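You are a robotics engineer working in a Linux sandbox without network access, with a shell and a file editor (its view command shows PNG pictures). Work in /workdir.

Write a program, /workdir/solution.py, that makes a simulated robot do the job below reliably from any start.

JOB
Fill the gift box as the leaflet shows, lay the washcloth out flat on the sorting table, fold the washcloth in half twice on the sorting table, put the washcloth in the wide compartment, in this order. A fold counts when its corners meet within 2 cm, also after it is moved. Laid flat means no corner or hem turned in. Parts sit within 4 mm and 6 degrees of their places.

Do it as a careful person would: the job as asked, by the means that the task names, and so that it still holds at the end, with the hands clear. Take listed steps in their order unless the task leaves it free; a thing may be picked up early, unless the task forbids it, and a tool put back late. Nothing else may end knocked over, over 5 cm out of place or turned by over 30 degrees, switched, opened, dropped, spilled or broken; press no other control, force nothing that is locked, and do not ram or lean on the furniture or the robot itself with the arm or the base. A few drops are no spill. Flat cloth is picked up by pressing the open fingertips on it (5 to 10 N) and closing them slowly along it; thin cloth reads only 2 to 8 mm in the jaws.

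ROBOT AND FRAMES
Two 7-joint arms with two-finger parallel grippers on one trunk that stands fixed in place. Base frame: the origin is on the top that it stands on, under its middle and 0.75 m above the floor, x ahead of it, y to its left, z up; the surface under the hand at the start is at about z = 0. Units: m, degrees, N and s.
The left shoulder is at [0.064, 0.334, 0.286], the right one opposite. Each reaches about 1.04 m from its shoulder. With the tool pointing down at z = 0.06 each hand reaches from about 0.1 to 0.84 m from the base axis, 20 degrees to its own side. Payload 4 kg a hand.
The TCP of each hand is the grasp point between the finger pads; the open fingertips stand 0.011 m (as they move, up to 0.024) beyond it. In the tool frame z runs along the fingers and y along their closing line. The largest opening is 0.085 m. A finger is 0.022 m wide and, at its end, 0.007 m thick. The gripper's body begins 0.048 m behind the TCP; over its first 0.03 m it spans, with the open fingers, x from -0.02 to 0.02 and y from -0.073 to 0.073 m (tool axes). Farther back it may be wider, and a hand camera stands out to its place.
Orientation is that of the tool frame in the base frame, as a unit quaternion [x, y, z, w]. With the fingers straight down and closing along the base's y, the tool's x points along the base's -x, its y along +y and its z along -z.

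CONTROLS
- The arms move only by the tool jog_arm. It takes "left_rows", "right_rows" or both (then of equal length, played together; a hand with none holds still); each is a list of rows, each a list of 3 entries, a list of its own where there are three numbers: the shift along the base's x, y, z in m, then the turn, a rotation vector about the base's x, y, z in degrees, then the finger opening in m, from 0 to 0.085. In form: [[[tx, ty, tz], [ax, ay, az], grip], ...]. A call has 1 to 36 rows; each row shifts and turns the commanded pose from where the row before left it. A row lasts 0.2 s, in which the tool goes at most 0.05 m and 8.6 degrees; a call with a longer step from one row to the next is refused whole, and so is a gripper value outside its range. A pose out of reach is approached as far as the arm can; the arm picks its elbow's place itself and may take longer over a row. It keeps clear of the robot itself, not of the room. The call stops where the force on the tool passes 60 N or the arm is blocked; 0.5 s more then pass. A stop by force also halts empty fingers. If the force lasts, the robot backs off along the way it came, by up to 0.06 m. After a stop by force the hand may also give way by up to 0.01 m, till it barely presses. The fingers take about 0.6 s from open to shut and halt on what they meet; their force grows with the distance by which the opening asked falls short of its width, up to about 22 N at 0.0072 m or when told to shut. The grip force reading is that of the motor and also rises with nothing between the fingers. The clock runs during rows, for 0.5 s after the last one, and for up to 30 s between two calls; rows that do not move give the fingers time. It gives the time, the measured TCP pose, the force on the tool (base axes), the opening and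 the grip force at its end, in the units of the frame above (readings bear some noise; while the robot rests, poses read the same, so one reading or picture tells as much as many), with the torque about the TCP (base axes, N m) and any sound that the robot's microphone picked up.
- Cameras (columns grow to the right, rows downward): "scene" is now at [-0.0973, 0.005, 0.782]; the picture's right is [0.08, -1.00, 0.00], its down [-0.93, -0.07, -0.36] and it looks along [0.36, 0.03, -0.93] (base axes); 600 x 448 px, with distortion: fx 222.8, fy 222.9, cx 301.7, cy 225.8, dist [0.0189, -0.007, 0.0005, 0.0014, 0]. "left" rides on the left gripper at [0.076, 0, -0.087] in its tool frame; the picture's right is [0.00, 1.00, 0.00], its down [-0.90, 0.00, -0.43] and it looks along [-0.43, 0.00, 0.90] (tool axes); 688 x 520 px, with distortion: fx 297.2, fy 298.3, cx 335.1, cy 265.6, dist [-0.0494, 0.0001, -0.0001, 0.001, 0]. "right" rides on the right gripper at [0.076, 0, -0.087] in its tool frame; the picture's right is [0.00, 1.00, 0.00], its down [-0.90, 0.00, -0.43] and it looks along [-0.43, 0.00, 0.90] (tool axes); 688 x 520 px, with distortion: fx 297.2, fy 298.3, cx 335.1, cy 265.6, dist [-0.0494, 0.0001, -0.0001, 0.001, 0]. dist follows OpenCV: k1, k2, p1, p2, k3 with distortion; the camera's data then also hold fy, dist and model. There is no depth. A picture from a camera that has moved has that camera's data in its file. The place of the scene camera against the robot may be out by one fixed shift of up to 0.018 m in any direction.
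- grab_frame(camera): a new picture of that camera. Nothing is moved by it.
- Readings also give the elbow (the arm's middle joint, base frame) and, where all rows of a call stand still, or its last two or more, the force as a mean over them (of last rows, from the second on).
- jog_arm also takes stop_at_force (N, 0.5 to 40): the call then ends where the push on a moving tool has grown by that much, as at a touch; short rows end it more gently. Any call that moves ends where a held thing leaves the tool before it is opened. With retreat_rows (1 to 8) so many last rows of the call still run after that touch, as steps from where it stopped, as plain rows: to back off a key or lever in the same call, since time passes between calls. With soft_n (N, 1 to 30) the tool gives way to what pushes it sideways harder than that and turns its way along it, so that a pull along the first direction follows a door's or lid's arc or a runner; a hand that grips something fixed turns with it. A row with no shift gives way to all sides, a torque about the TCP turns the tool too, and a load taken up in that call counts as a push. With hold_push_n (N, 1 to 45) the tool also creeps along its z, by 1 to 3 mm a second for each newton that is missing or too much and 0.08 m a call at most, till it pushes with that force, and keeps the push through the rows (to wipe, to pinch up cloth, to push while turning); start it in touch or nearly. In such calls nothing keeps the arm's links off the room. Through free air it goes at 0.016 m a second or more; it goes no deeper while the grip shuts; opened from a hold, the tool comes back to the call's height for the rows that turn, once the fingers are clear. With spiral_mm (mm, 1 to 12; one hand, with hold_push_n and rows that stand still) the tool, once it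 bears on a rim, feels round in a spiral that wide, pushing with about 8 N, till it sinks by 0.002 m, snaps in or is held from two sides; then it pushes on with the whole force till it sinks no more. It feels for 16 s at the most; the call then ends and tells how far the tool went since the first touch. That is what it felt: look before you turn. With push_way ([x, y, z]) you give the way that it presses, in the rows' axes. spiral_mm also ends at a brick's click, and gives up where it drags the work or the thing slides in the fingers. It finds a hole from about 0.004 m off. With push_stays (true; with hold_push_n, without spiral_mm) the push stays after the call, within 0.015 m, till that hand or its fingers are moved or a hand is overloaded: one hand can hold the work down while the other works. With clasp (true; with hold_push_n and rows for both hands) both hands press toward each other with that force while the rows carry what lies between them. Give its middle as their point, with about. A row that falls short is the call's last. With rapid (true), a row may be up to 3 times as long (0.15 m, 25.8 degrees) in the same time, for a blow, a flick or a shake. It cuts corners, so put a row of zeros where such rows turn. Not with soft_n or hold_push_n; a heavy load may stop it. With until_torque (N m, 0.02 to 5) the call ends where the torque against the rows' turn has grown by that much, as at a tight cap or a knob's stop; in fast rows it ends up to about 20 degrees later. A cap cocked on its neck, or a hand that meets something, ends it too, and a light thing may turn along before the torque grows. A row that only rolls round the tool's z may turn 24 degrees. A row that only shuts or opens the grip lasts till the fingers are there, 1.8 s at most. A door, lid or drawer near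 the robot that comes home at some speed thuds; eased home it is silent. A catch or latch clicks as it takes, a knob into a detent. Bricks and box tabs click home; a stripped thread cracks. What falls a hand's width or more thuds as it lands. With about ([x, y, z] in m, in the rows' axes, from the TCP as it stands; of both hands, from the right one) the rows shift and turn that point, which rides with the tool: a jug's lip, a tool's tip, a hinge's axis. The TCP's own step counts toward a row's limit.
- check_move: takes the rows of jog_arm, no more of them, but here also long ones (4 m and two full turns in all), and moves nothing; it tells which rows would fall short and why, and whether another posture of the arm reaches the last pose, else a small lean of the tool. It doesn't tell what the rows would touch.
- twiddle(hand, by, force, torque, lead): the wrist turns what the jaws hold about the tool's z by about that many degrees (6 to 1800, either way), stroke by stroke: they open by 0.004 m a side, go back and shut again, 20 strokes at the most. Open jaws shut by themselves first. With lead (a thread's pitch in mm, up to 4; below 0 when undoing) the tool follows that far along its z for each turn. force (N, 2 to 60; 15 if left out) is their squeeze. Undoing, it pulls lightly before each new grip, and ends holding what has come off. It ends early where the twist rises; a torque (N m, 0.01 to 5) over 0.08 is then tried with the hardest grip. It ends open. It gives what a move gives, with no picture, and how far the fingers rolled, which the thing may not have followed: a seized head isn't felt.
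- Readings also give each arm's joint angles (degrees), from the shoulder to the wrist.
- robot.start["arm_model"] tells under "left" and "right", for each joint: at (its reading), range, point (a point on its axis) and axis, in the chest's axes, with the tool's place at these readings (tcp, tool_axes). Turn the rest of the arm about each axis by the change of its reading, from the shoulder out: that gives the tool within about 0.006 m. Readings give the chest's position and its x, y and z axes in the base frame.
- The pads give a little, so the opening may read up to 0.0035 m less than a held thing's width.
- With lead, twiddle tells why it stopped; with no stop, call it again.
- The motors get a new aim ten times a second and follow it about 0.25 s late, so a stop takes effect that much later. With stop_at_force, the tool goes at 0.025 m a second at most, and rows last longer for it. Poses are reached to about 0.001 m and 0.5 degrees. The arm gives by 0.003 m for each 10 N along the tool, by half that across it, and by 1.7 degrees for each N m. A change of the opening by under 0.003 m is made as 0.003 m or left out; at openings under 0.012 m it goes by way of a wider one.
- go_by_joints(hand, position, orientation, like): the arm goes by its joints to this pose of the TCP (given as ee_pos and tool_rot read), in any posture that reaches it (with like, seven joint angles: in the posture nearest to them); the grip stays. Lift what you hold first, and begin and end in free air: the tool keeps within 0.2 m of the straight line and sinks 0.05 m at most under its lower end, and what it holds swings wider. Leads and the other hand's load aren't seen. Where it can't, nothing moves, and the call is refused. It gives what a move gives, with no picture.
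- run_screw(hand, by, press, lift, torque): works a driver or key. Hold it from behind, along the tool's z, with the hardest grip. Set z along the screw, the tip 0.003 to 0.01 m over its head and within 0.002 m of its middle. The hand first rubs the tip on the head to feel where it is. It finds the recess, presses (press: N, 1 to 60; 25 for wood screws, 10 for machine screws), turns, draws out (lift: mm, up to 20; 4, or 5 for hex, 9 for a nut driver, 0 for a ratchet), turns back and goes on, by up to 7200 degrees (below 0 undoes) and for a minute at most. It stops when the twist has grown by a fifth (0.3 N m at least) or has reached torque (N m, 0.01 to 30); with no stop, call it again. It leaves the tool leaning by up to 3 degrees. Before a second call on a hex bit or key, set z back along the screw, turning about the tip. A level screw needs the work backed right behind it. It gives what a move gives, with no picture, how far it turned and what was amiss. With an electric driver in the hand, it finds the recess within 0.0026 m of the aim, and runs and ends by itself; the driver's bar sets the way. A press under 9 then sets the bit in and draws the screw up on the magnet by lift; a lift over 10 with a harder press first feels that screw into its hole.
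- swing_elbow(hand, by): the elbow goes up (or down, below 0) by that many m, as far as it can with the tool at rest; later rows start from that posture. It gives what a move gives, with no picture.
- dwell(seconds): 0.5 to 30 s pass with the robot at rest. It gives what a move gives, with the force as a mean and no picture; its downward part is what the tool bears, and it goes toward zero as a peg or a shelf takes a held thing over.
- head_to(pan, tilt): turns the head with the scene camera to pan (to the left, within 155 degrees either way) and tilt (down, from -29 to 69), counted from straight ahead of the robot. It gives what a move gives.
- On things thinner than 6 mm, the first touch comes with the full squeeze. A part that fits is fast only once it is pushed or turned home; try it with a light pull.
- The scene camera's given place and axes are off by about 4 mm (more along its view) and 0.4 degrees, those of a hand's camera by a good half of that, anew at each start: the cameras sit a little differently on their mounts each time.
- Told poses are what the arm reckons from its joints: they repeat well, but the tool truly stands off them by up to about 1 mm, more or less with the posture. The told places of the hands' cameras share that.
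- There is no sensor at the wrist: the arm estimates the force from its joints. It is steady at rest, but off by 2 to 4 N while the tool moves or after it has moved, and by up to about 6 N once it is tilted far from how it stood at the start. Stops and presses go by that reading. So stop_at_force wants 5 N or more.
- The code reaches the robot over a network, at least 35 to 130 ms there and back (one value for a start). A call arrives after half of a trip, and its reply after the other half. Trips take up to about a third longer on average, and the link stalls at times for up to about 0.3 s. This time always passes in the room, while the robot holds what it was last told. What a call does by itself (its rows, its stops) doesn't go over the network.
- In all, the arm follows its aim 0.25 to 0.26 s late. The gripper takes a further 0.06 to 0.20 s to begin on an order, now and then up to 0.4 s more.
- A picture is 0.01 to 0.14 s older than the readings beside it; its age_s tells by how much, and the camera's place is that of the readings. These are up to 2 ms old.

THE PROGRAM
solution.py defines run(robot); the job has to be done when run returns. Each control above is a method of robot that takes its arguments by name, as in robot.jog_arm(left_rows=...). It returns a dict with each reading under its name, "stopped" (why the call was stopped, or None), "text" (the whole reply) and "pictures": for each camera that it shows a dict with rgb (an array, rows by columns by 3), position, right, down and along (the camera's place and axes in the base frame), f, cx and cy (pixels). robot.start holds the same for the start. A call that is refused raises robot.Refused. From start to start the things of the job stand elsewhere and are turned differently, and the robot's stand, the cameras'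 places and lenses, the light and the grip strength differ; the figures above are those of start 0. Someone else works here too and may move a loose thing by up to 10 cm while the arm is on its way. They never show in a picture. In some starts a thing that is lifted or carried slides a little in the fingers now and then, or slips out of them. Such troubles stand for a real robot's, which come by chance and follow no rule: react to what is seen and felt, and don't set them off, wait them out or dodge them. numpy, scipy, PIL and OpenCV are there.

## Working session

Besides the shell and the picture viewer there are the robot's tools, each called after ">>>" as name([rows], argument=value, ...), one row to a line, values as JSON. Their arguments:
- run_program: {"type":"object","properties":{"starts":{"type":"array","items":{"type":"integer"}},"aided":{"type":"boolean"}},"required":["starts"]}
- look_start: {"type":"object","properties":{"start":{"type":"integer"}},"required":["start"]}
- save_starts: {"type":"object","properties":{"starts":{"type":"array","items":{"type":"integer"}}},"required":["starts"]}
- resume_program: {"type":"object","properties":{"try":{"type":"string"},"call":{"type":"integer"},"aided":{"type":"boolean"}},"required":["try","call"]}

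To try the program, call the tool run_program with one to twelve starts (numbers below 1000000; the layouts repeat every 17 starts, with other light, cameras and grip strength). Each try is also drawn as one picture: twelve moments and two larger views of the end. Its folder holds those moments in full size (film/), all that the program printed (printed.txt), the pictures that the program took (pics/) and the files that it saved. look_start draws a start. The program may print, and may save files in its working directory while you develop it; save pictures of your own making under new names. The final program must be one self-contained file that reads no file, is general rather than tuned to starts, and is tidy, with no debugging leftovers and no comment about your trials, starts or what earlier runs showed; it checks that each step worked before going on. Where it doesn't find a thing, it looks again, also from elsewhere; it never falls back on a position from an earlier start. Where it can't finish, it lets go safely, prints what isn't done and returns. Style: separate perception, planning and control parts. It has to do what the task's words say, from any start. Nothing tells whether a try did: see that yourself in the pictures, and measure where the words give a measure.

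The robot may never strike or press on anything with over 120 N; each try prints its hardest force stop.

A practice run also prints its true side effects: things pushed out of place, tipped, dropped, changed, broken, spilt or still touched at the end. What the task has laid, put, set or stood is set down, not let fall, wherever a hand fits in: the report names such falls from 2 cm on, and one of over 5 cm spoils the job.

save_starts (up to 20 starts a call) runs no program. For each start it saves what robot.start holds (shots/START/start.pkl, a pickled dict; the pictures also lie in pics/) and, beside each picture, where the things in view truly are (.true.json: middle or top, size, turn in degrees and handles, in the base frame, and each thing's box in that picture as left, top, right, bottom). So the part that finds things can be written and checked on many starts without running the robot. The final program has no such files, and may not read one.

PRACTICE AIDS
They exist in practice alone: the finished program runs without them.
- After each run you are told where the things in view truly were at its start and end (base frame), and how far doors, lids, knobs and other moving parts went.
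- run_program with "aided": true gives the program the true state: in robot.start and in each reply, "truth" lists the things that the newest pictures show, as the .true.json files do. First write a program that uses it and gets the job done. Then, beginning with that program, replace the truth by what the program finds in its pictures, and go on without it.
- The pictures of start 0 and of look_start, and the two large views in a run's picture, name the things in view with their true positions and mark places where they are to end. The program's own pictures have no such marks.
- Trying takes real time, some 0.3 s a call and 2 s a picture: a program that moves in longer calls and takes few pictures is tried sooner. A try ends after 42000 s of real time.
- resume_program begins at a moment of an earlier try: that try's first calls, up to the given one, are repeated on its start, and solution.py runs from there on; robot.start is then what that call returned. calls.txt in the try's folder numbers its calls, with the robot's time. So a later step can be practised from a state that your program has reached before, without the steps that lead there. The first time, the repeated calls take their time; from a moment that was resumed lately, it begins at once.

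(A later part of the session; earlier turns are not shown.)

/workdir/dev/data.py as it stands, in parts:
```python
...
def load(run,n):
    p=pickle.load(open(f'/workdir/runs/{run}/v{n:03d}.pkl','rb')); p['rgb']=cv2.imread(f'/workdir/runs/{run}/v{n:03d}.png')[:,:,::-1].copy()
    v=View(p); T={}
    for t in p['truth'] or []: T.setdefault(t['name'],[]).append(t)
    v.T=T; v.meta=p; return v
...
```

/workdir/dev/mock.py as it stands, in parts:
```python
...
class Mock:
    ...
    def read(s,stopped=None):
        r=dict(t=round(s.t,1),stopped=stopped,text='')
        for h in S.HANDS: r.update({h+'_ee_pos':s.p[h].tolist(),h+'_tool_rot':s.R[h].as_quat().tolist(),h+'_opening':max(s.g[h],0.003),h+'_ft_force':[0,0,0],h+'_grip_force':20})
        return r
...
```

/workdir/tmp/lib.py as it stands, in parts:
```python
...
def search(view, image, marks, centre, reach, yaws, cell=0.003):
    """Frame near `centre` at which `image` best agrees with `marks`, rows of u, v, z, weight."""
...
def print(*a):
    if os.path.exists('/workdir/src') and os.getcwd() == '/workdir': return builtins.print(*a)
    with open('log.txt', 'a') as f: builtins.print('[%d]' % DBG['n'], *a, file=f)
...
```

```bash
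cd /workdir && cat runs/136_start189/log.txt | cut -c1-260; echo; head -70 runs/136_start190/log.txt | cut -c1-260; cat runs/136_start189/calls.txt | cut -c1-200
```

```text
[0]    jog left t 6.4 [0.321, 0.164, 0.403] goal [0.304, 0.114, 0.413] yaw 182/225 F [-0.6  0.5  0.5] op 0.0851 the left arm fell short
[0]      ['left hand out of reach, approached as far as the arm can: row 24 (row 24: the arm would meet the other arm; short by 0.005 m and 4.0 degrees)']
[0]    jog left t 7.2 [0.322, 0.164, 0.402] goal [0.304, 0.114, 0.413] yaw 182/225 F [-0.5  0.4  0.6] op 0.0851 the left arm fell short
[0]      ['left hand out of reach, approached as far as the arm can: row 1 (row 1: the arm would meet the other arm; short by 0.009 m and 7.0 degrees)']
[0] Looking around once more: the left arm fell short
[0]    jog left t 8.7 [0.322, 0.164, 0.402] goal [0.304, 0.114, 0.413] yaw 182/225 F [-0.6  0.3  0.5] op 0.0851 the left arm fell short
[0]      ['left hand out of reach, approached as far as the arm can: row 1 (row 1: the arm would meet the other arm; short by 0.009 m and 7.0 degrees)']
[0]    jog left t 9.5 [0.322, 0.164, 0.402] goal [0.304, 0.114, 0.413] yaw 182/225 F [-0.5  0.3  0.5] op 0.0851 the left arm fell short
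[0]      ['left hand out of reach, approached as far as the arm can: row 1 (row 1: the arm would meet the other arm; short by 0.009 m and 7.0 degrees)']
[0] Looking around once more: the left arm fell short
[0]    jog left t 11.0 [0.322, 0.164, 0.402] goal [0.304, 0.114, 0.413] yaw 182/225 F [-0.8  0.4  0.4] op 0.0851 the left arm fell short
[0]      ['left hand out of reach, approached as far as the arm can: row 1 (row 1: the arm would meet the other arm; short by 0.009 m and 7.0 degrees)']
[0]    jog left t 11.8 [0.322, 0.164, 0.402] goal [0.304, 0.114, 0.413] yaw 182/225 F [-0.5  0.3  0.6] op 0.0851 the left arm fell short
[0]      ['left hand out of reach, approached as far as the arm can: row 1 (row 1: the arm would meet the other arm; short by 0.009 m and 7.0 degrees)']
[0] y", line 1851, in find_leaflet
    view = self.look_at("left", (x, y, 0), 0.5, (225, 180, 270))
  File "solution.py", line 1823, in look_at
    return self.look_from(hand, pose.opened(0.0) if self.arms.grips_something(hand) else pose)
           ~~~~~~~~~~~~~~^^^^^^^^^^^^^^^^^^^^^^^^^^^^^^^^^^^^^^^^^^^^^^^^^^^^^^^^^^^^^^^^^^^^^
  File "solution.py", line 1817, in look_from
    self.travel(hand, pose)
    ~~~~~~~~~~~^^^^^^^^^^^^
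  File "solution.py", line 1802, in travel
    self.arms.go(hand, *plan_route(self.room, self.arms.pose(hand), goal), step=step)
    ~~~~~~~~~~~~^^^^^^^^^^^^^^^^^^^^^^^^^^^^^^^^^^^^^^^^^^^^^^^^^^^^^^^^^^^^^^^^^^^^^
  File "solution.py", line 328, in go
    self.move({hand: list(poses)}, step, **options)
    ~~~~~~~~~^^^^^^^^^^^^^^^^^^^^^^^^^^^^^^^^^^^^^^
  File "solution.py", line 312, in move
    raise Stopped(trouble)
<run_path>.Stopped: the left arm fell short

[0] Not done: fill the gift box; lay the washcloth flat, fold it twice and put it in the box (the left arm fell short).
[0] end 13.3

[5] box [0.477, -0.115, 0.0] -44.9994674854089 0.9899244332493703 [-0.000711    0.00125008  0.00161653  0.00026505 -0.00139908  0.00050491]
[8] long strip t 39.5
[9]   rough [0.1, 0.1, 0.0] y0.0 t0/0.0@45 28
[10]   fine [0.2, 0.2, 0.0] y0.1 t0/0.0@45 27
[10]   grasp long strip Grasp(along=0.0, depth=0.02246909588943928, lean=8, width=0.003, wide=0.013600000000000001) yaws 135 135 room 0.0120 0.0163
[10]   gripped 0.0027 [-0.3 -0.3  0.9]
[11]   box (array([-0. ,  0.2,  0. ]), '0.03', 66)
[11]   above [0.7, 0.2, 0.0] y-0.2 t0/0.2@90 op 0.0027
[11]    trim [-0.7 -0.1  0. ] 0.04 -> [0.1 0.4 0.2] -0.07
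[11]   seat -0.0000 0 0 [ 0.4 -1.6  4.2] False
[11]    end off [-0.3 -0.6 -0. ] 0.17
[12]   box (array([-0.2, -0.3,  0. ]), '0.00', 83)
[12]   placed [-0.0, -0.1, -0.0] y-0.0 t0/0.0@45 True (np.int64(21), np.float32(0.11821311))
[12] short strip t 71.7
[13]   rough [0.1, -0.8, 0.0] y0.1 t0/0.0@45 20
[14]   fine [0.2, -0.6, 0.0] y0.0 t0/0.0@45 20
[14]   grasp short strip Grasp(along=0.02, depth=0.010835812809355201, lean=-28, width=0.003, wide=0.013600000000000001) yaws 135 225 room 0.0116 0.0084
[14]   gripped 0.0027 [1.9 1.6 1.7]
[15]   box (array([0.2, 0.6, 0. ]), '0.05', 76)
[15]   above [1.1, -0.7, -2.5] y-0.0 t4/0.3@3 op 0.0027
[15]    trim [0. 0. 0.] 0.00 -> [-0.1  0.2  0. ] 0.05
[15]   seat 0.0424 0 0 [2.7 0.1 1.4] True
[15]   seat 0.0422 0 0 [ 3.6 -0.1  1.3] True
[16]   handed back 0.048099487449251216 [-22.7, -0.1, -17.1] y-0.2 t53/0.1@-132 op 0.0027
[16] The short strip needs another try: it does not go in
[17]    truth [([0.628, -0.089, 0.027], 2.0, 2), ([0.692, -0.038, 0.028], 0.0, 0)]
[18]   rough [0.0, 0.2, 0.0] y0.3 t0/0.0@45 20
[19]   fine [-0.1, 0.3, 0.0] y0.3 t0/0.0@45 20
[19]   grasp short strip Grasp(along=0.02, depth=0.010835812809355201, lean=-28, width=0.003, wide=0.013600000000000001) yaws 315 225 room 0.0120 0.0084
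[19]   gripped 0.0027 [-0.4 -0.8  0.4]
[20]   box (array([3.5, 2.1, 0. ]), '-1.51', 42)
[20]   above [0.9, -0.0, 0.6] y-0.1 t0/0.3@215 op 0.0027
[21]   caught True [0.8, 0.4, 0.7] y0.0 t4/4.3@88 op 0.0027
[22]   handed back 0.012099928876308882 [0.0, 0.6, -0.2] y-0.0 t0/0.2@-63 op 0.0027
[22] The short strip needs another try: it catches on the rim
[23]    truth [([0.628, -0.089, 0.027], 2.0, 2), ([0.692, -0.038, 0.035], -1.0, 10)]
[24]   rough [0.8, -0.6, -1.0] y1.4 t2/0.0@45 19
[25]   fine [0.2, -0.5, -1.0] y1.3 t2/0.0@45 17
[25]   grasp short strip Grasp(along=0.02, depth=0.010835812809355201, lean=-28, width=0.003, wide=0.013600000000000001) yaws 316 224 room 0.0071 0.0084
[25]   gripped 0.0027 [-0.6 -1.4  0.3]
[26]   box (array([0.6, 0.5, 0. ]), '-0.02', 41)
[26]   above [0.5, 1.2, -1.1] y-0.5 t2/0.2@72 op 0.0027
[27]   caught True [0.8, 0.1, -0.7] y0.5 t6/4.5@92 op 0.0027
[28]   handed back 0.011299904174601597 [-0.5, 1.1, -0.2] y0.4 t2/0.2@171 op 0.0027
[28] The short strip needs another try: it catches on the rim
[29]    truth [([0.628, -0.088, 0.027], 0.0, 2), ([0.692, -0.038, 0.035], -1.0, 10)]
[30]   rough [0.1, -0.0, -1.0] y0.7 t2/0.0@45 18
[31]   fine [0.2, 0.0, -1.0] y0.8 t2/0.0@45 18
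[31]   grasp short strip Grasp(along=0.02, depth=0.010170888093434746, lean=-32, width=0.003, wide=0.013600000000000001) yaws 314 44 room 0.0044 0.0073
[31]   gripped 0.0027 [ 1.4 -2.9  0.5]
[31]    jog right t 198.4 [0.566, -0.134, 0.144] goal [0.542, -0.114, 0.144] yaw 189/71 F [2.9 1.9 0.7] op 0.0027 the right arm fell short
[31]      ['right hand out of reach, approached as far as the arm can: row 19 (row 19: joint 4 at its end (1 is at the shoulder); short by 0.003 m and 3.0 degrees)']
[32]   handed back 0.012499999973454537 [0.2, 0.3, -3.3] y-0.2 t4/0.4@189 op 0.0027
[32] The short strip needs another try: the right arm fell short
[33]    truth [([0.629, -0.088, 0.027], -1.0, 2), ([0.692, -0.038, 0.035], -1.0, 10)]
[34]   rough [0.6, -0.8, -1.0] y0.5 t2/0.0@45 18
[35]   fine [0.1, -0.0, -1.0] y0.3 t2/0.0@45 17
[35]   grasp short strip Grasp(along=0.02, depth=0.010170888093434746, lean=-32, width=0.003, wide=0.013600000000000001) yaws 314 44 room 0.0051 0.0073
[35]   gripped 0.0027 [ 0.4 -2.1  0.7]
[35]    jog right t 231.3 [0.566, -0.136, 0.144] goal [0.543, -0.116, 0.144] yaw 186/71 F [2.8 0.6 0.1] op 0.0027 the right arm fell short
[35]      ['right hand out of reach, approached as far as the arm can: row 20 (row 20: joint 4 at its end (1 is at the shoulder); short by 0.006 m and 7.0 degrees)']
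[36]   handed back 0.000199782139327552 [-0.0, 1.3, -0.1] y0.3 t2/0.3@137 op 0.0027
[36] The short strip needs another try: the right arm fell short
[37]    truth [([0.629, -0.087, 0.027], -1.0, 2), ([0.692, -0.038, 0.035], -1.0, 10)]
[38]   rough [0.3, -0.0, -1.0] y1.7 t2/0.0@45 18
[39]   fine [-0.2, 0.1, -1.0] y1.1 t2/0.0@45 17
[39]   grasp short strip Grasp(along=0.02, depth=0.010170888093434746, lean=-32, width=0.003, wide=0.013600000000000001) yaws 313 44 room 0.0085 0.0073
[39]   gripped 0.0027 [ 0.4 -1.9  1. ]
[39]    jog right t 261.5 [0.566, -0.135, 0.145] goal [0.543, -0.114, 0.144] yaw 187/70 F [ 1.9 -0.1 -0.1] op 0.0027 the right arm fell short
[39]      ['right hand out of reach, approached as far as the arm can: row 20 (row 20: joint 4 at its end (1 is at the shoulder); short by 0.006 m and 7.0 degrees)']
1 1.0 s jog_arm
2 6.4 s jog_arm
3 7.2 s jog_arm
4 7.9 s jog_arm
5 8.7 s jog_arm
6 9.5 s jog_arm
7 10.2 s jog_arm
8 11.0 s jog_arm
9 11.8 s jog_arm
10 12.6 s jog_arm
11 13.3 s jog_arm
```

```bash
cd /workdir && ls shots | wc -l && python3 - <<'E'
import pickle,glob,numpy as np
for f in sorted(glob.glob('shots/*/start.pkl'),key=lambda f:int(f.split('/')[1])):
    s=pickle.load(open(f,'rb'))
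    n=int(f.split('/')[1])
    print(n,n%17,np.round(s['left_ee_pos'],2),np.round(s['right_ee_pos'],2),np.round(s['right_elbow'],2), np.round(s['right_joint angles']).astype(int))
E
ls runs/136_start189 runs/136_start189/pics; head -30 runs/136_start189/printed.txt
```

```text
17
0 0 [ 0.46 -0.04  0.26] [ 0.41 -0.6   0.3 ] [ 0.18 -0.39  0.68] [ -25   19   18   86   -6   76 -137]
1 1 [ 0.46 -0.03  0.36] [ 0.41 -0.63  0.27] [ 0.19 -0.43  0.68] [ -35   22    8   85   -3   73 -136]
2 2 [ 0.54 -0.05  0.32] [ 0.21 -0.78  0.27] [ 0.14 -0.49  0.67] [ -61   24   17   82   -7   74 -102]
3 3 [ 0.37 -0.05  0.34] [ 0.43 -0.63  0.27] [ 0.21 -0.42  0.67] [ -31   24   13   84   -6   73 -136]
4 4 [ 0.45 -0.09  0.28] [ 0.17 -0.66  0.32] [ 0.08 -0.37  0.7 ] [ -54    6   20   98   -2   76 -105]
5 5 [ 0.46 -0.02  0.36] [ 0.41 -0.63  0.32] [ 0.2  -0.4   0.68] [ -24   22   26   78   -9   82 -131]
6 6 [ 0.46 -0.02  0.36] [ 0.44 -0.61  0.26] [ 0.22 -0.41  0.67] [ -23   25   20   85   -8   72 -136]
7 7 [ 0.54 -0.05  0.29] [ 0.41 -0.63  0.29] [ 0.19 -0.42  0.68] [ -33   22   12   83   -4   76 -135]
8 8 [ 0.45 -0.08  0.35] [ 0.21 -0.78  0.26] [ 0.15 -0.49  0.67] [ -59   25   19   84   -8   72 -100]
9 9 [ 0.37 -0.05  0.27] [ 0.39 -0.59  0.3 ] [ 0.16 -0.39  0.69] [ -26   16   17   90   -5   75 -137]
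10 10 [ 0.54 -0.05  0.3 ] [ 0.21 -0.78  0.25] [ 0.15 -0.49  0.66] [ -58   26   21   85  -10   71 -100]
11 11 [ 0.46 -0.04  0.36] [ 0.21 -0.78  0.29] [ 0.16 -0.48  0.67] [-54  25  28  80 -12  78 -98]
12 12 [ 0.45 -0.08  0.34] [ 0.44 -0.55  0.26] [ 0.21 -0.36  0.68] [ -10   21   30   91  -11   71 -138]
13 13 [ 0.46 -0.04  0.36] [ 0.17 -0.66  0.35] [ 0.07 -0.37  0.71] [ -62    5   11   93   -1   82 -107]
14 14 [ 0.45 -0.08  0.31] [ 0.36 -0.51  0.34] [ 0.1  -0.34  0.7 ] [  -9    5   26   95   -2   80 -145]
15 15 [ 0.46 -0.02  0.36] [ 0.4  -0.46  0.32] [ 0.13 -0.3   0.7 ] [  28   10   57   98   -8   77 -149]
16 16 [ 0.37 -0.07  0.35] [ 0.21 -0.78  0.29] [ 0.15 -0.48  0.67] [ -57   24   23   80   -9   77 -100]
runs/136_start189:
calls.txt
film
film.png
log.txt
pics
printed.txt
solution.py

runs/136_start189/pics:
000_left.json
000_left.png
000_right.json
000_right.png
000_scene.json
000_scene.png
```

```bash
cd /workdir && cat dev/mont.py; ls runs/136_start190 | head -30; ls runs/136_start190/film; ls runs | grep 136
```

```text
import sys, cv2, numpy as np
def mont(files, out, cols=3, scale=1.0, labels=None):
    ims=[cv2.imread(f) if isinstance(f,str) else f for f in files]
    h=max(i.shape[0] for i in ims); w=max(i.shape[1] for i in ims)
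    rows=(len(ims)+cols-1)//cols
    M=np.zeros((rows*h,cols*w,3),np.uint8)
    for k,i in enumerate(ims):
        i=i.copy()
        lab=labels[k] if labels else (files[k][-40:] if isinstance(files[k],str) else str(k))
        cv2.putText(i,lab,(4,14),cv2.FONT_HERSHEY_SIMPLEX,0.45,(0,255,255),1)
        M[k//cols*h:k//cols*h+i.shape[0],k%cols*w:k%cols*w+i.shape[1]]=i
    if scale!=1: M=cv2.resize(M,None,fx=scale,fy=scale,interpolation=cv2.INTER_AREA if scale<1 else cv2.INTER_CUBIC)
    cv2.imwrite(out,M)
if __name__=='__main__':
    mont(sys.argv[4:],sys.argv[1],int(sys.argv[2]),float(sys.argv[3]))
calls.txt
film
film.png
h011.pkl
h015.pkl
h016.pkl
h020.pkl
h021.pkl
h022.pkl
h026.pkl
h027.pkl
h028.pkl
h032.pkl
h036.pkl
h040.pkl
log.txt
pics
printed.txt
solution.py
v001.pkl
v001.png
v002.pkl
v002.png
v003.pkl
v003.png
v004.pkl
v004.png
v005.pkl
v005.png
v006.pkl
00_0s.png
01_20s.png
02_45s.png
03_61s.png
04_82s.png
05_101s.png
06_116s.png
07_138s.png
08_165s.png
09_198s.png
10_236s.png
11_274s.png
096_start136
136_start189
136_start190
136_start191
136_start192
136_start193
136_start194
136_start195
136_start196
136_start197
136_start198
136_start199
136_start200
```

```bash
cd /workdir && python3 - <<'E'
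import json,glob,numpy as np
for f in sorted(glob.glob('runs/*/pics/000_right.json')):
    j=json.load(open(f)); 
    n=int(f.split('_start')[1].split('/')[0])
    if int(f.split('/')[1][:3])>=119 : 
        l=json.load(open(f.replace('right','left')))
        print(f.split('/')[1],n%17,np.round(j['position'],2),np.round(l['position'],2))
E
python3 dev/mont.py tmp/m.png 2 1.0 runs/136_start190/v015.png runs/136_start190/v016.png runs/136_start190/v017.png runs/136_start190/v020.png; sed -n 1,200p runs/136_start190/calls.txt | sed -n 28,75p | tr '\n' ';'
```

```text
119_start176 6 [ 0.32 -0.56  0.44] [ 0.47 -0.04  0.37]
119_start177 7 [ 0.13 -0.78  0.36] [ 0.38 -0.01  0.45]
119_start178 8 [ 0.13 -0.78  0.35] [ 0.38 -0.04  0.45]
125_start170 0 [ 0.1  -0.66  0.43] [ 0.38 -0.    0.45]
125_start178 8 [ 0.13 -0.78  0.35] [ 0.38 -0.04  0.45]
125_start179 9 [ 0.09 -0.66  0.41] [ 0.47 -0.04  0.41]
125_start180 10 [ 0.13 -0.78  0.34] [ 0.46 -0.07  0.38]
125_start181 11 [ 0.34 -0.63  0.42] [ 0.38 -0.03  0.45]
125_start182 12 [ 0.34 -0.52  0.44] [ 0.47 -0.04  0.37]
125_start183 13 [ 0.34 -0.5   0.43] [ 0.3  -0.05  0.42]
125_start184 14 [ 0.33 -0.48  0.39] [ 0.38 -0.    0.45]
125_start185 15 [ 0.27 -0.52  0.44] [ 0.38 -0.02  0.45]
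125_start186 16 [ 0.33 -0.57  0.39] [ 0.38 -0.09  0.4 ]
125_start187 0 [ 0.1  -0.66  0.42] [ 0.38 -0.04  0.45]
125_start188 1 [ 0.36 -0.57  0.4 ] [ 0.46 -0.08  0.41]
136_start189 2 [ 0.3  -0.4   0.41] [ 0.47 -0.02  0.39]
136_start190 3 [ 0.09 -0.66  0.4 ] [ 0.47 -0.02  0.4 ]
136_start191 4 [ 0.09 -0.66  0.39] [ 0.38 -0.02  0.45]
136_start192 5 [ 0.34 -0.63  0.4 ] [ 0.38 -0.09  0.36]
136_start193 6 [ 0.36 -0.61  0.34] [ 0.38 -0.06  0.34]
136_start194 7 [ 0.29 -0.51  0.42] [ 0.38 -0.02  0.45]
136_start195 8 [ 0.09 -0.66  0.4 ] [ 0.46 -0.07  0.42]
136_start196 9 [ 0.3  -0.47  0.4 ] [ 0.47 -0.02  0.39]
136_start197 10 [ 0.35 -0.62  0.36] [ 0.38 -0.02  0.45]
136_start198 11 [ 0.13 -0.78  0.34] [ 0.29 -0.07  0.45]
136_start199 12 [ 0.26 -0.51  0.35] [ 0.38 -0.01  0.45]
136_start200 13 [ 0.37 -0.64  0.39] [ 0.46 -0.06  0.42]
28 55.4 s jog_arm;29 59.0 s jog_arm;30 59.1 s grab_frame;31 60.6 s jog_arm;32 62.0 s jog_arm;33 63.2 s jog_arm;34 64.0 s jog_arm;35 69.1 s jog_arm;36 70.9 s jog_arm;37 71.7 s jog_arm;38 71.8 s grab_frame;39 75.7 s jog_arm;40 75.8 s grab_frame;41 78.6 s jog_arm;42 78.7 s grab_frame;43 82.3 s jog_arm;44 83.2 s jog_arm;45 85.0 s jog_arm;46 86.4 s jog_arm;47 88.7 s jog_arm;48 93.5 s jog_arm;49 93.7 s grab_frame;50 94.8 s jog_arm;51 96.0 s jog_arm;52 97.3 s jog_arm;53 98.2 s jog_arm;54 99.6 s jog_arm;55 100.8 s jog_arm;56 101.9 s jog_arm;57 102.9 s jog_arm;58 107.5 s jog_arm;59 108.5 s jog_arm;60 108.6 s grab_frame;61 110.8 s jog_arm;62 112.2 s jog_arm;63 112.3 s grab_frame;64 115.5 s jog_arm;65 115.7 s grab_frame;66 118.0 s jog_arm;67 118.1 s grab_frame;68 121.7 s jog_arm;69 122.6 s jog_arm;70 124.4 s jog_arm;71 125.6 s jog_arm;72 127.0 s jog_arm;73 131.4 s jog_arm;74 131.5 s grab_frame;75 132.7 s jog_arm;
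```

View /workdir/tmp/m.png

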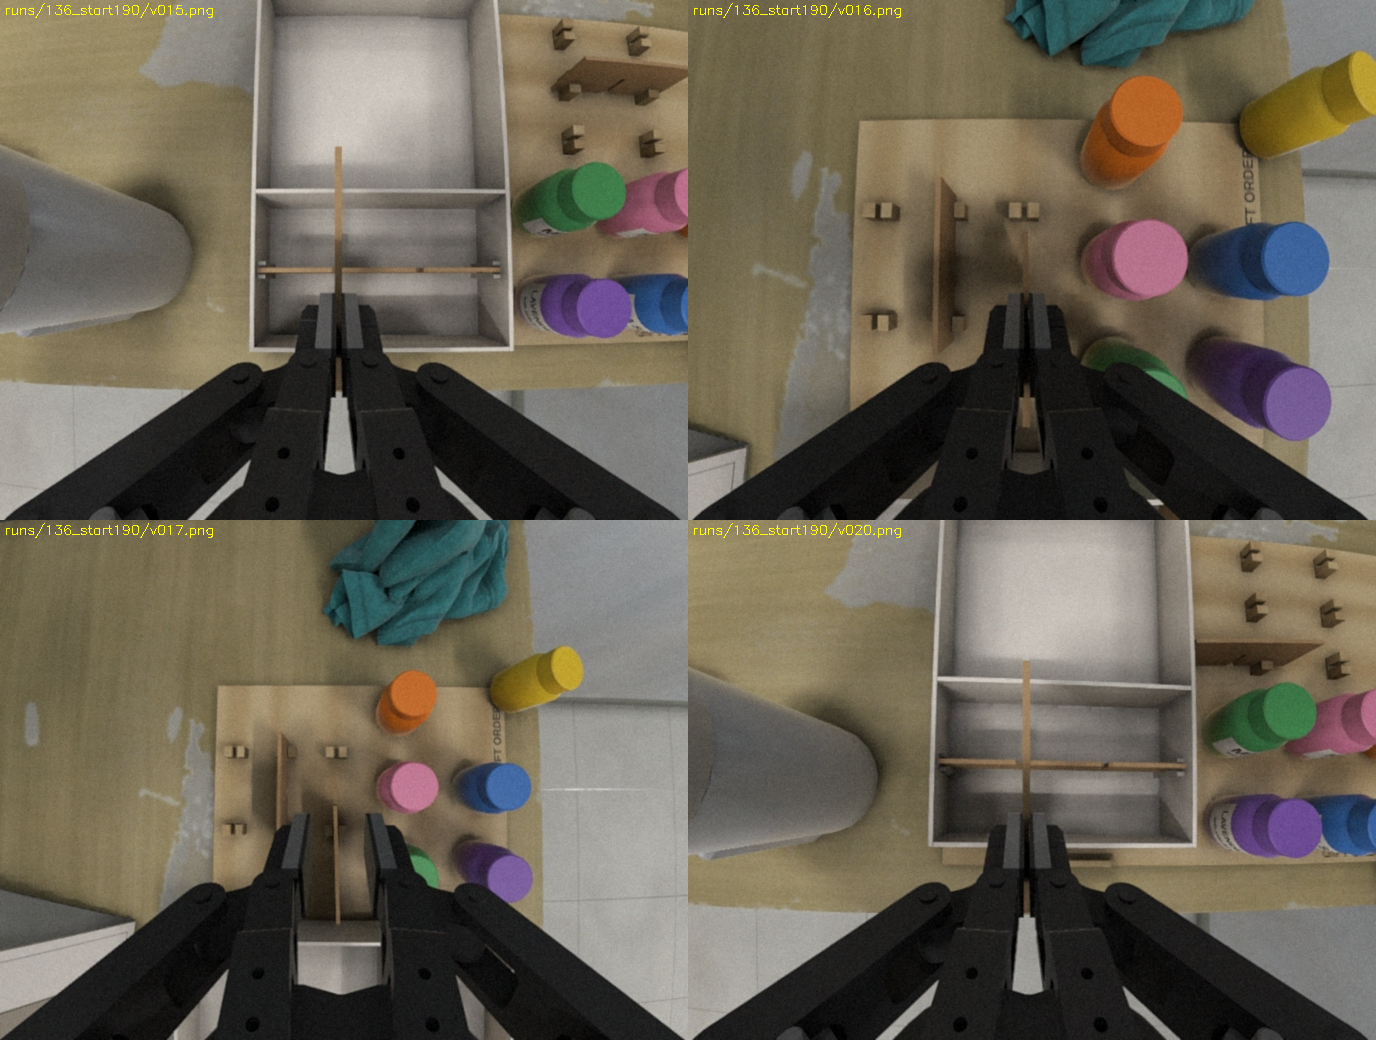

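```bash
cd /workdir && python3 - <<'E'
import glob,re
tot=0;rows=[]
for f in sorted(glob.glob('runs/*/log.txt')):
    r=int(f.split('/')[1][:3])
    if r<90: continue
    L=open(f).read().split('\n')
    part=None
    for i,l in enumerate(L):
        m=re.search(r'grasp (\w+ \w+) Grasp\(along=([-\d.]+).*lean=([-\d]+)',l)
        if m: part=m.groups()
        m=re.search(r'above \[(.*?)\] y(\S+) t(\d+)/',l)
        if m and part and 'strip' in part[0]:
            tot+=1
            o=[float(x) for x in m.group(1).split(',')]
            if int(m.group(3))>=2 or abs(o[2])>1.8 or abs(o[0])>2:
                nxt=[re.sub(r'\s+',' ',x)[:60] for x in L[i+1:i+7] if re.search('seat|caught|placed|another|handed',x)]
                print(f.split('/')[1],part,o,'t',m.group(3),'|',' ; '.join(nxt))
print(tot)
E
grep -n "def true_in_hand" -A16 src/y_debug.py; sed -n 1,44p src/a_head.py
```

```text
096_start146 ('long strip', '0.0', '0') [174.3, 198.6, -93.8] t 77 | [43] seat 0.0004 0 0 [-1.5 -0.9 0.9] False ; [44] placed [174.0, 194.8, -10.0] y-1.1 t77/0.0@45 True (np.
096_start150 ('short strip', '0.026', '-4') [-0.3, 0.1, -1.0] t 3 | [15] seat 0.0022 0 0 [0. 0.2 2.3] True ; [16] placed [1.2, 0.5, -0.0] y0.2 t0/0.0@45 True (np.int64(2
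113_start152 ('short strip', '0.026', '-4') [-0.8, 0.9, -2.6] t 4 | [17] caught False [-0.4, 0.1, -3.4] y-0.5 t6/2.0@-79 op 0.00 ; [18] handed back 0.005499987046986482 [-0.6, 0.3, -2.6] y0.1 ; [18] The short strip needs another try: it catches on the ri
113_start156 ('long strip', '0.0', '8') [121.8, 2.6, -231.5] t 8 | [21] caught True [23.5, 3.2, -26.3] y-8.6 t8/2.5@87 op 0.000 ; [21] The long strip needs another try: it catches on the rim
113_start163 ('short strip', '0.026', '-4') [0.1, 0.5, -2.3] t 3 | [16] caught False [-0.1, 0.4, -2.8] y0.1 t5/1.8@-83 op 0.002 ; [17] handed back 0.00459989498767719 [0.3, 0.1, -2.5] y0.2 t ; [17] The short strip needs another try: it catches on the ri
118_start170 ('short strip', '0.026', '-4') [-0.7, 0.2, -2.9] t 4 | [18] seat 0.0232 0 0 [ 0.1 0.6 -0.4] True ; [18] seat 0.0221 0 0 [-0.1 0.5 0.7] True ; [18] seat 0.0239 0 0.001 [-0.4 -0.2 0.4] True ; [18] seat 0.0220 0 -0.001 [-0.2 0.6 0.3] True ; [18] seat 0.0217 0.001 0 [-0.4 0.4 -0.2] True
118_start170 ('short strip', '0.026', '-4') [0.1, 0.2, -0.3] t 4 | [25] caught True [-0.7, -0.0, 0.3] y-0.3 t5/4.7@-96 op 0.002 ; [26] handed back 0.01189987795996586 [-0.8, 0.0, 0.1] y-0.1  ; [26] The short strip needs another try: it catches on the ri
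118_start170 ('short strip', '0.026', '-4') [-0.2, -0.4, -0.9] t 4 | [32] caught True [-0.6, -0.7, 0.2] y-0.4 t4/4.3@-97 op 0.002 ; [33] handed back 0.001099996683933499 [-0.0, 0.3, 0.0] y-0.2 ; [33] The short strip needs another try: it catches on the ri
125_start170 ('short strip', '0.026', '-4') [-0.4, 0.1, -1.7] t 2 | [15] seat 0.0034 0 0 [0. 0.9 3.9] True ; [16] placed [-0.3, 0.6, -0.0] y-0.2 t0/0.0@45 True (np.int64
136_start190 ('short strip', '0.02', '-28') [1.1, -0.7, -2.5] t 4 | [15] seat 0.0424 0 0 [2.7 0.1 1.4] True ; [15] seat 0.0422 0 0 [ 3.6 -0.1 1.3] True ; [16] handed back 0.048099487449251216 [-22.7, -0.1, -17.1] y ; [16] The short strip needs another try: it does not go in
136_start190 ('short strip', '0.02', '-28') [0.5, 1.2, -1.1] t 2 | [27] caught True [0.8, 0.1, -0.7] y0.5 t6/4.5@92 op 0.0027 ; [28] handed back 0.011299904174601597 [-0.5, 1.1, -0.2] y0.4 ; [28] The short strip needs another try: it catches on the ri
179
71:def true_in_hand(part, grasp, frame, arms):
72-    now = arms.pose('right'); nom = grasp.pose(frame); R = now.rot @ nom.rot.T
73-    up = R @ frame.axes[2]
74-    f = Frame(now.p + R @ (frame.origin - nom.p), bearing(R @ frame.axes[0]), unit(bearing(up)) * math.degrees(math.acos(min(1, up[2]))))
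75-    pickle.dump((part.name, part.length, part.colour, f.origin, f.yaw, f.lean, grasp.along), open('h%03d.pkl' % DBG['n'], 'wb'))
76-    return true_part(part, f) + ' op %.4f' % arms.opening('right')
77-
78-
"""Fill the gift box as its leaflet shows, then flatten, fold and pack the washcloth.

Parts: geometry, control (Arms), perception (views, box, parts, leaflet, cloth), planning
(Room and the plan_* functions) and the job itself. Units are metres, degrees and newtons.
"""
import copy
import itertools
import math
from contextlib import suppress
from dataclasses import dataclass, replace
from functools import cached_property, lru_cache

import cv2
import numpy as np
from scipy import ndimage
from scipy.optimize import least_squares, linear_sum_assignment
from scipy.spatial.transform import Rotation

HANDS = ("left", "right")
OTHER = {"left": "right", "right": "left"}

# The robot's own build.
SHOULDER = {"left": np.array([0.06, 0.33, 0.286]), "right": np.array([0.06, -0.33, 0.286])}
UPPER_ARM, FOREARM, WRIST_TO_TCP = 0.4208, 0.3143, 0.3095
POST_RADIUS = 0.046
WIDE_OPEN = 0.085
CAMERA_OFFSET, CAMERA_HEIGHT = 0.076, 0.087

# The things of the job.
BOX_HALF = np.array([0.089, 0.1425])
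BOX_FLOOR, BOX_RIM, BOX_WALL = 0.010, 0.056, 0.003
DIVIDER, WIDE_MIDDLE, NARROW_MIDDLE = -0.034, 0.0535, -0.0875
BOARD_TOP = 0.006
LONG_STRIP, SHORT_STRIP, STRIP_HEIGHT, STRIP_THICKNESS = 0.170, 0.102, 0.04, 0.003
HOLDER_FLOOR, SLOT_OFFSET, SLOT_PLAY = 0.008, 0.029, 0.0015
JAR_RADIUS, JAR_HEIGHT, LID_RADIUS = 0.0225, 0.067, 0.0185
LEAFLET_HALF_WIDTH, LEAFLET_DEPTH, LEAFLET_RIDGE, LEAFLET_HEIGHT = 0.21, 0.193, 0.157, 0.265
CLOTH_SIDE = 0.264


class Failed(Exception):
    """A step did not work out; the text says which."""
```

```bash
cd /workdir && cat src/p_cloth_job.py
```

```text
# ======================================================================================
# The job: the washcloth
# ======================================================================================

class ClothWork(Worker):

    def check_held(self, *hands):
        if not all(map(self.arms.grips_something, hands)):
            raise Failed("the cloth slipped out of the fingers")

    def survey(self, hand, target, height=0.38, z=0.004, yaws=(45, 225, 135, 90, 180, 270)):
        """The cloth's whole outline, looked for at `target` first and then elsewhere."""
        for attempt in range(4):
            pose = plan_view(self.room, hand, at_height(target, 0), height, yaws)
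            outline = find_cloth(self.look_from(hand, pose), self.room, z)
            log_outline(self.arms, hand, outline) #DBG
            if outline is not None and (outline.whole or attempt > 1):
                return outline
            if outline is None:
                outline = find_cloth(self.arms.look("scene"), self.room)
            if outline is not None:
                target = outline.centre
            height, yaws = height + 0.03, yaws[1:] + yaws[:1]
        raise Failed("the washcloth is not in sight")

    def gets_at(self, hand, pinch):
        return self.arms.can_follow({hand: [pinch.pose(pinch.opening, z) for z in (0.1, 0.0)]})

    def pinch(self, hand, pinch, corner=True, z=0.004):
        """Take the rim; a last look from close above corrects the aim at a corner."""
        above = pinch.pose(pinch.opening, pinch.height + 0.053)
        outline = find_cloth(self.look_from(hand, above), self.room, z)
        log_outline(self.arms, hand, outline) #DBG
        if outline is None or min(span(p, pinch.point) for p in outline.points) > 0.02:
            raise Failed("the cloth is no longer where it was seen")
        seen = outline.corner_near(pinch.point, 0.015) if corner else None
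        return self.gather(hand, replace(pinch, point=seen.point) if seen else pinch)

    def gather(self, hand, pinch):
        """Press the open fingers on the cloth and close them along it."""
        arms = self.arms
        for slant in (0, 6):
            pinch = replace(pinch, lean=pinch.lean + unit(pinch.inward) * slant)
            arms.go(hand, pinch.pose(pinch.opening, pinch.height))
            if not arms.probe({hand: pinch.pose(pinch.opening, -0.008)}):
                raise Failed("the fingers did not meet the table")
            z = arms.pose(hand).tip[2] #DBG
            openings = [*np.linspace(pinch.opening, 0.38 * pinch.opening, 4), 0.0, 0.0]
            arms.press(hand, [pinch.pose(opening) for opening in openings], force=8.0)
            print("  pinched", hand, "z %.4f" % z, "op", arms.opening(hand), "gf", arms.reading[hand + "_grip_force"], "lean", np.round(pinch.lean), true_gap(arms.pose(hand).tip)) #DBG
            if arms.grips_something(hand):
                return pinch
            arms.go(hand, arms.pose(hand).raised(0.015))
        raise Failed("the fingers did not catch the cloth")

    def let_go(self, *hands, opening=0.025):
        """Open the hands where they are and lift them off."""
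        poses = {hand: self.arms.pose(hand).opened(opening) for hand in hands}
        with suppress(Stopped):
            self.arms.move({hand: [pose, pose, pose.raised(max(0.0, 0.1 - pose.p[2]))]
                            for hand, pose in poses.items()})

    def give_up_hold(self):
        """Lower what the hands still hold onto the table, as far as they can, and let go."""
        paths = {}
        for hand in filter(self.arms.grips_something, HANDS):
            pose = self.arms.pose(hand)
            tip = self.spread.at(SIDE[hand] * 0.085, 0.03, 0.04)
            low = plan_pose(self.room, hand, tip, pose.yaw, grips=(0.025,))
            if low is not None and pose.p[2] > 0.08:
                low = low.opened(0.0)
                paths[hand] = [low.raised(pose.p[2] - low.p[2]), low]
        with suppress(Stopped):
            if paths:
                self.arms.move(paths, step=0.03)
        for hand in HANDS:
            self.let_go(hand)

    def first_pinch(self, outline, tried):
        """A pinch for the left hand at the most corner-like place of a crumpled cloth."""
        def promise(corner):
            return (min(corner.flaw, 2.5) - 15 * span(corner.point, outline.centre)
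                    + 3 * sum(span(corner.point, point) < 0.02 for point in tried))

        places = [(corner.point, corner.inward) for corner in sorted(outline.corners, key=promise)]
        for index in range(0, len(outline.points), 15):
            middle, way = outline.line(index, -0.015, 0.015)
            places.append((middle, bearing(way) + 90))
        for point, inward in places:
            pinch = plan_pinch(self.room, "left", point, inward, lambda pinch: 0 < pinch.yaw < 200)
            if pinch and self.gets_at("left", pinch):
                tried.append(point)
                return pinch
        raise Failed("the cloth lies where no hand gets at it")

    def outline_at(self, hand, target, height, yaws):
        pose = plan_view(self.room, hand, at_height(target, 0), height, yaws)
        outline = find_cloth(self.look_from(hand, pose), self.room)
        log_outline(self.arms, hand, outline) #DBG
        if outline is None or not outline.corners:
            raise Failed("no corner of the cloth is in sight")
        return outline

    def trail(self, pinch):
        """Hang the cloth from the left hand and draw it out; returns its outline and far end."""
        arms, way = self.arms, self.lane[1]
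        self.park("right")
        self.pinch("left", pinch)
        poses = plan_trail(self.room, self.lane)
        start = arms.pose("left")
        lift = start.blend(poses[0], 0.4)
        arms.go("left", start.raised(0.04), lift.raised(0.3 - lift.p[2]), poses[0], step=0.035)
        arms.wait(0.6)
        arms.go("left", *poses[1:], step=0.03)
        self.check_held("left")
        held = arms.pose("left").tip
        outline = self.outline_at("right", held + unit(way) * 0.28, 0.25, [way + 90, way + 270])
        end = max(outline.corners, key=lambda corner: span(corner.point, held) - 0.01 * corner.flaw)
        print(" trail length %.3f" % span(end.point, held), "held", true_gap(held), "end", true_gap(end.point), "flaw %.1f" % end.flaw) #DBG
        return outline, end

    def take_corner_and_flank(self, pinch):
        """End with a corner in the left hand and the rim near the opposite one in the right.

        What hangs lowest is always a corner, and from a corner the cloth trails longest.
        """
        for attempt in range(5):
            outline, end = self.trail(pinch)
            held = self.arms.pose("left").tip
            if span(end.point, held) > (0.3 if attempt else 0.33):
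                for pinch in plan_flank_pinches(self.room, outline, end, held):
                    if self.gets_at("right", pinch):
                        return self.pinch("right", pinch, corner=False)
            self.park("right")
            self.let_go("left")
            pinch = plan_pinch(self.room, "left", end.point, end.inward,
                               lambda pinch: 0 < pinch.yaw < 200)
            if pinch is None:
                break
        raise Failed("no corner came free")

    def draw_out_hem(self, pinch):
        """Get both ends of a hem into the hands; returns the yaws that may leave it untwisted."""
        arms, spread = self.arms, self.spread
        pinch = self.take_corner_and_flank(pinch)
        paths = plan_drape(self.room, spread, max(pinch.yaw + spread.yaw - self.lane[1], 65))
        self.lift({hand: paths[hand][:2] for hand in HANDS})
        arms.move({hand: paths[hand][2:] for hand in HANDS}, step=0.025)
        self.let_go("right")
        self.check_held("left")
        held = arms.pose("left").tip
        outline = self.outline_at("right", spread.at(0.015, 0.05), 0.22, [spread.yaw + 180])
        for corner in sorted(outline.corners, key=lambda corner: 0.015 * corner.flaw
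                             - spread.to_local(corner.point)[1]):
            length = span(corner.point, held)
            print("   apex", ab(corner.point), "len %.3f ang %.0f flaw %.1f" % (length, corner.angle, corner.flaw), true_gap(corner.point)) #DBG
            if corner.flaw < 2 and 0.18 < length < CLOTH_SIDE + 0.01 and spread.to_local(corner.point)[1] > 0:
                plan = plan_hem_pinch(self.room, "right", corner, held, spread)
                if plan:
                    self.pinch("right", plan[0])
                    return [{"left": spread.yaw + turn, "right": plan[1]} for turn in (0, 180)]
        raise Failed("no side corner landed in the open")

    def take_free_hem(self, outline):
        """Take both ends of a hem that lies open on the leaflet's side, if there is one."""
        for right, left in free_hems(outline):
            if abs(wrap(bearing(right.point - left.point) - self.spread.yaw)) > 50:
                continue
            plans = {"left": plan_hem_pinch(self.room, "left", left, right.point, self.spread),
                     "right": plan_hem_pinch(self.room, "right", right, left.point, self.spread)}
            if all(plans.values()):
                for hand, (pinch, _) in plans.items():
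                    self.pinch(hand, pinch)
                squares = {hand: square for hand, (_, square) in plans.items()}
                self.lift({hand: [pose] for hand, pose in plan_stretch(self.spread, squares, SLACK_HEM).items()})
                return squares, span(left.point, right.point) - CLOTH_SIDE + HEM_IN_HAND
        return None

    def lift(self, paths):
        """Raise the cloth in both hands onto `paths` without pulling it taut on the way."""
        ways = {}
        for hand, path in paths.items():
            part_way = self.arms.pose(hand).blend(path[0], 0.3)
            ways[hand] = [part_way.raised(0.15 - part_way.p[2])] + path
        self.arms.carry(ways, step=0.03)
        self.check_held(*HANDS)

    def feel_hem(self, choices):
        """The yaws at which the hem is longest, as a twist shortens it, and its length."""
        arms, felt = self.arms, []

        def slack(squares):
            return {hand: [pose] for hand, pose in plan_stretch(self.spread, squares, SLACK_HEM).items()}

        self.lift(slack(choices[0]))
        for squares in choices:
            arms.move(slack(squares))
            met = arms.probe(plan_stretch(self.spread, squares, HEM_IN_HAND + 0.008), 6.0, step=0.0015)
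            self.check_held(*HANDS)
            felt.append((arms.tips_apart() - 0.004 * len(felt), squares))
            print(" felt %.4f" % arms.tips_apart(), squares, met) #DBG
            arms.move(slack(squares))
            if not met:
                break
        length, squares = max(felt, key=lambda pair: pair[0])
        if length < HEM_IN_HAND - 0.03:
            raise Failed("the hands do not hold the ends of one hem")
        arms.move(slack(squares))
        return squares, length

    def lay_flat(self, squares, length):
        paths = plan_lay(self.room, self.spread, squares, min(length - 0.005, HEM_IN_HAND))
        self.arms.carry({hand: paths[hand][:2] for hand in HANDS}, step=0.025)
        self.arms.wait(0.6)
        self.arms.move({hand: paths[hand][2:] for hand in HANDS}, step=0.022)
        self.check_held(*HANDS)
        self.let_go(*HANDS)

    def make_room(self):
        self.park("right")
        self.find_leaflet()
        poses = plan_nudge(self.room)
        if poses:
            self.travel("left", poses[0])
            self.arms.go("left", poses[1], poses[1].blend(poses[0], 0.4).raised(0.03), step=0.012)
            self.find_leaflet()
        self.lane, self.spread = plan_lane(self.room), plan_spread(self.room)
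        self.strip = plan_strip(self.room, self.spread)
        print("lane", ab(self.lane[0]), self.lane[1], "spread", ab(self.spread.origin), self.spread.yaw + 45) #DBG

    def flatten(self):
        """Returns the flat cloth's frame and the pinches at its far corners."""
        tried, relaid, shifted = [], False, False
        for _ in range(30):
            try:
                self.park("right")
                outline = self.survey("left", self.spread.origin)
                print("survey t", self.arms.reading["t"], "area %.2f" % (outline.area / CLOTH_SIDE ** 2), "flat", flat_corners(outline) is not None, true_cloth()) #DBG
                if self.room.over_box(outline.centre):
                    self.fetch(outline)
                    continue
                flat = flat_corners(outline) is not None
                plan = flat and plan_far_pinches(self.room, outline, self.spread.yaw)
                if plan:
                    return plan
                shifted = flat and not shifted
                if shifted:
                    self.slide(plan_shift(self.room, outline, self.spread))
                    continue
                hem = None if relaid else self.take_free_hem(outline)
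                relaid = hem is not None
                self.lay_flat(*(hem or self.feel_hem(self.draw_out_hem(self.first_pinch(outline, tried)))))
            except Failed as trouble:
                print("Flattening starts over:", trouble)
                self.give_up_hold()
        raise Failed("the washcloth did not come to lie flat")

    def corner_below(self, cameras, expected, within, flaw, z=0.004):
        """The outline and its corner near `expected`, seen by a hand that holds the cloth up."""
        for camera in cameras:
            outline = find_cloth(self.arms.look(camera), self.room, z)
            log_outline(self.arms, camera, outline) #DBG
            corner = outline and outline.corner_near(expected, within, flaw)
            if corner:
                print("   lower", camera, ab(corner.point - expected), true_gap(corner.point)) #DBG
                return outline, corner
        raise Failed("the corner to fold onto is not in sight")

    def approach(self, landings):
        self.arms.move({hand: landing.approach(self.room, hand) for hand, landing in landings.items()},
                       step=0.02)
        self.check_held(*landings)

    def release(self, landings):
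        paths = {hand: landing.release(self.room, hand) for hand, landing in landings.items()}
        print("   land", {h: (ab(p[0].tip), np.round(ab(p[0].lean)[:2]).tolist()) for h, p in paths.items()}) #DBG
        self.arms.move({hand: path[:1] for hand, path in paths.items()}, step=0.012)
        with suppress(Stopped):
            self.arms.move({hand: path[1:] for hand, path in paths.items()})

    def fold_first(self, cloth, plans):
        """Both hands take the far hem, draw the cloth away from the robot and fold it toward it."""
        note_order(cloth) #DBG
        strip = self.strip
        for hand, (pinch, _) in plans.items():
            self.pinch(hand, pinch)
        squares = {hand: square for hand, (_, square) in plans.items()}
        self.arms.move(plan_draw_back(self.room, cloth, strip, squares), step=0.02)
        self.check_held(*HANDS)
        lower = {hand: self.corner_below((hand, OTHER[hand]), strip.at(side * CLOTH_SIDE / 2, 0),
                                         0.06, 2)[1].point for hand, side in SIDE.items()}
        self.approach(first_fold_landings(lower, strip))
        for hand in HANDS:
            with suppress(Failed):
                lower[hand] = self.corner_below((hand,), lower[hand], 0.02, 1)[1].point
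        self.release(first_fold_landings(lower, strip))

    def slide(self, poses):
        """Shift the cloth over the table under the left hand's open fingers."""
        self.travel("left", poses[0].raised(0.03))
        if not self.arms.probe({"left": poses[0].raised(-0.005)}):
            raise Failed("the fingers did not meet the table")
        self.arms.press("left", poses, force=6.0)
        self.let_go("left", opening=poses[0].grip)

    def fold_second(self):
        """The left hand takes the end near the box, draws the cloth on and folds it back."""
        for _ in range(3):
            outline = self.check_fold(self.strip.at(0, 0.065), ONE_FOLD, (0.286, 0.145))
            strip, far = far_end(outline, self.strip.yaw)
            plan = plan_second_fold(self.room, far, strip.yaw)
            if plan:
                break
            self.slide(plan_slide(self.room, strip, far))
        else:
            raise Failed("the cloth stays too near the box")
        self.pinch("left", plan[0], corner=False)
        self.arms.go("left", *plan[1], step=0.02)
        self.check_held("left")
        outline, corner = self.corner_below(("left",), strip.at(-0.036, CLOTH_SIDE / 4), 0.05, 2, ONE_FOLD)
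        landings = {"left": second_fold_landing(outline.along(corner, END_FROM_FOLD + 0.0025), strip.yaw)}
        self.approach(landings)
        self.release(landings)

    def check_fold(self, target, z, most):
        """The folded cloth's outline. Corners that miss each other make it longer or wider."""
        self.park("right")
        outline = self.survey("left", target, 0.26, z)
        _, sides = cloth_frame(outline, self.strip.yaw)
        print("  FOLD rect", np.round(sides, 4), "area %.4f" % outline.area, gaps()) #DBG
        if (sides > most).any() or outline.area < 0.73 * np.prod(most):
            raise Failed("the corners do not meet")
        return outline

    def check_corners(self, hand, outline, yaw, z, most):
        """Look straight down on the pad's corners and on the end of each of its folds."""
        middle, sides = cloth_frame(outline, yaw)
        pad, views = middle.moved((*(-sides / 2), z)), []
        yaws = [yaw + turn for turn in (180, 90, 270)]
        for u, v in ((-0.005, 0.012), (sides[0], 0.03), (0.035, sides[1])):
            views.append(self.look_at(hand, pad.at(u, v), 0.165, yaws))
            yaws = [self.arms.pose(hand).yaw]
        gap = corner_gap(views, pad, sides)
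        C = pad.to_local(true_corners())[DBG.get("order") or [0, 1, 2, 3]] * 1e3; pickle.dump((pad.origin, pad.yaw, sides, C, hand), open("g%03d.pkl" % DBG["n"], "wb")) #DBG
        print("  GAP", hand, "%.0f true %.0f" % (gap * 1e3, np.linalg.norm((C[:, None] - C)[..., :2], axis=2).max()), (DBG["gap"] * 1e3).round(1), "u", C[:, 0].round(), "v", C[:, 1].round()) #DBG
        if gap > most:
            raise Failed("the corners do not meet")

    def view_compartment(self):
        box = self.room.box
        view = self.look_at("right", box.at(0, WIDE_MIDDLE), 0.25, [box.yaw + turn for turn in (90, 180, 270)])
        self.follow_box(view)
        return view

    def pad_in_box(self):
        """The pad's outline in the wide compartment; one that is not square has come apart."""
        box = self.room.box
        outline = find_cloth(self.view_compartment(), self.room, BOX_FLOOR + 0.014)
        log_outline(self.arms, "right", outline) #DBG
        if outline is None or not self.room.over_box(outline.centre):
            raise Failed("the cloth is not in the wide compartment")
        sides = cloth_frame(outline, box.yaw)[1]
        print("  INBOX", gaps(), np.round(self.room.box.to_local(true_corners()).mean(0), 3).tolist(), np.round(corner_stack(outline, self.room.box), 3), np.round(sides, 3), "area %.4f" % outline.area) #DBG
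        if sides.min() < 0.122 or sides.max() > 0.163:
            raise Failed("the folds have come apart")
        return outline

    def stow(self, outline):
        arms = self.arms
        self.park("left")
        self.view_compartment()
        pinch, poses, release = plan_stow(self.room, *cloth_frame(outline, self.strip.yaw + 90))
        self.pinch("right", pinch, corner=False, z=TWO_FOLDS)
        arms.go("right", *poses[:3], step=0.02)
        self.check_held("right")
        arms.go("right", *poses[3:-4], step=0.02)
        arms.go("right", *poses[-4:], step=0.012)
        self.check_held("right")
        arms.go("right", *release)

    def tuck(self):
        """The walls bring the corners together again that have drawn apart on the way."""
        stack = corner_stack(self.pad_in_box(), self.room.box)
        (above, down, home, off), pat = plan_tuck(self.room, stack)
        self.travel("right", above)
        self.arms.go("right", down, step=0.012)
        self.arms.go("right", home, home, step=0.006)
        self.arms.go("right", off, step=0.012)
        self.arms.go("right", pat[0], *pat, step=0.012)

    def fetch(self, outline):
        """Take a cloth that has not come to lie as it should out of the box again."""
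        pinch, poses = plan_fetch(self.room, outline.centre, self.spread)
        self.park("left")
        self.travel("right", pinch.pose(pinch.opening, 0.1))
        self.gather("right", pinch)
        self.arms.go("right", *poses, step=0.03)
        self.let_go("right")

    def pack(self):
        """The first rounds keep a reserve for what the pictures cannot tell of the corners' gap."""
        self.make_room()
        for gap in (0.0175, 0.018, 0.019, 0.02, 0.02, 0.02, 0.02, 0.02):
            cloth, plans = self.flatten()
            try:
                self.fold_first(cloth, plans)
                self.fold_second()
                outline = self.check_fold(self.strip.at(0.035, 0.065), TWO_FOLDS, (0.15, 0.145))
                self.check_corners("left", outline, self.strip.yaw, TWO_FOLDS, gap + 0.001)
                self.stow(outline)
                self.tuck()
                return self.check_corners("right", self.pad_in_box(), self.room.box.yaw - 90,
                                          BOX_FLOOR + TWO_FOLDS - 0.002, gap)
            except Failed as trouble:
                print("Folding starts over:", trouble)
                self.give_up_hold()
        raise Failed("the washcloth is not folded and packed")
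```

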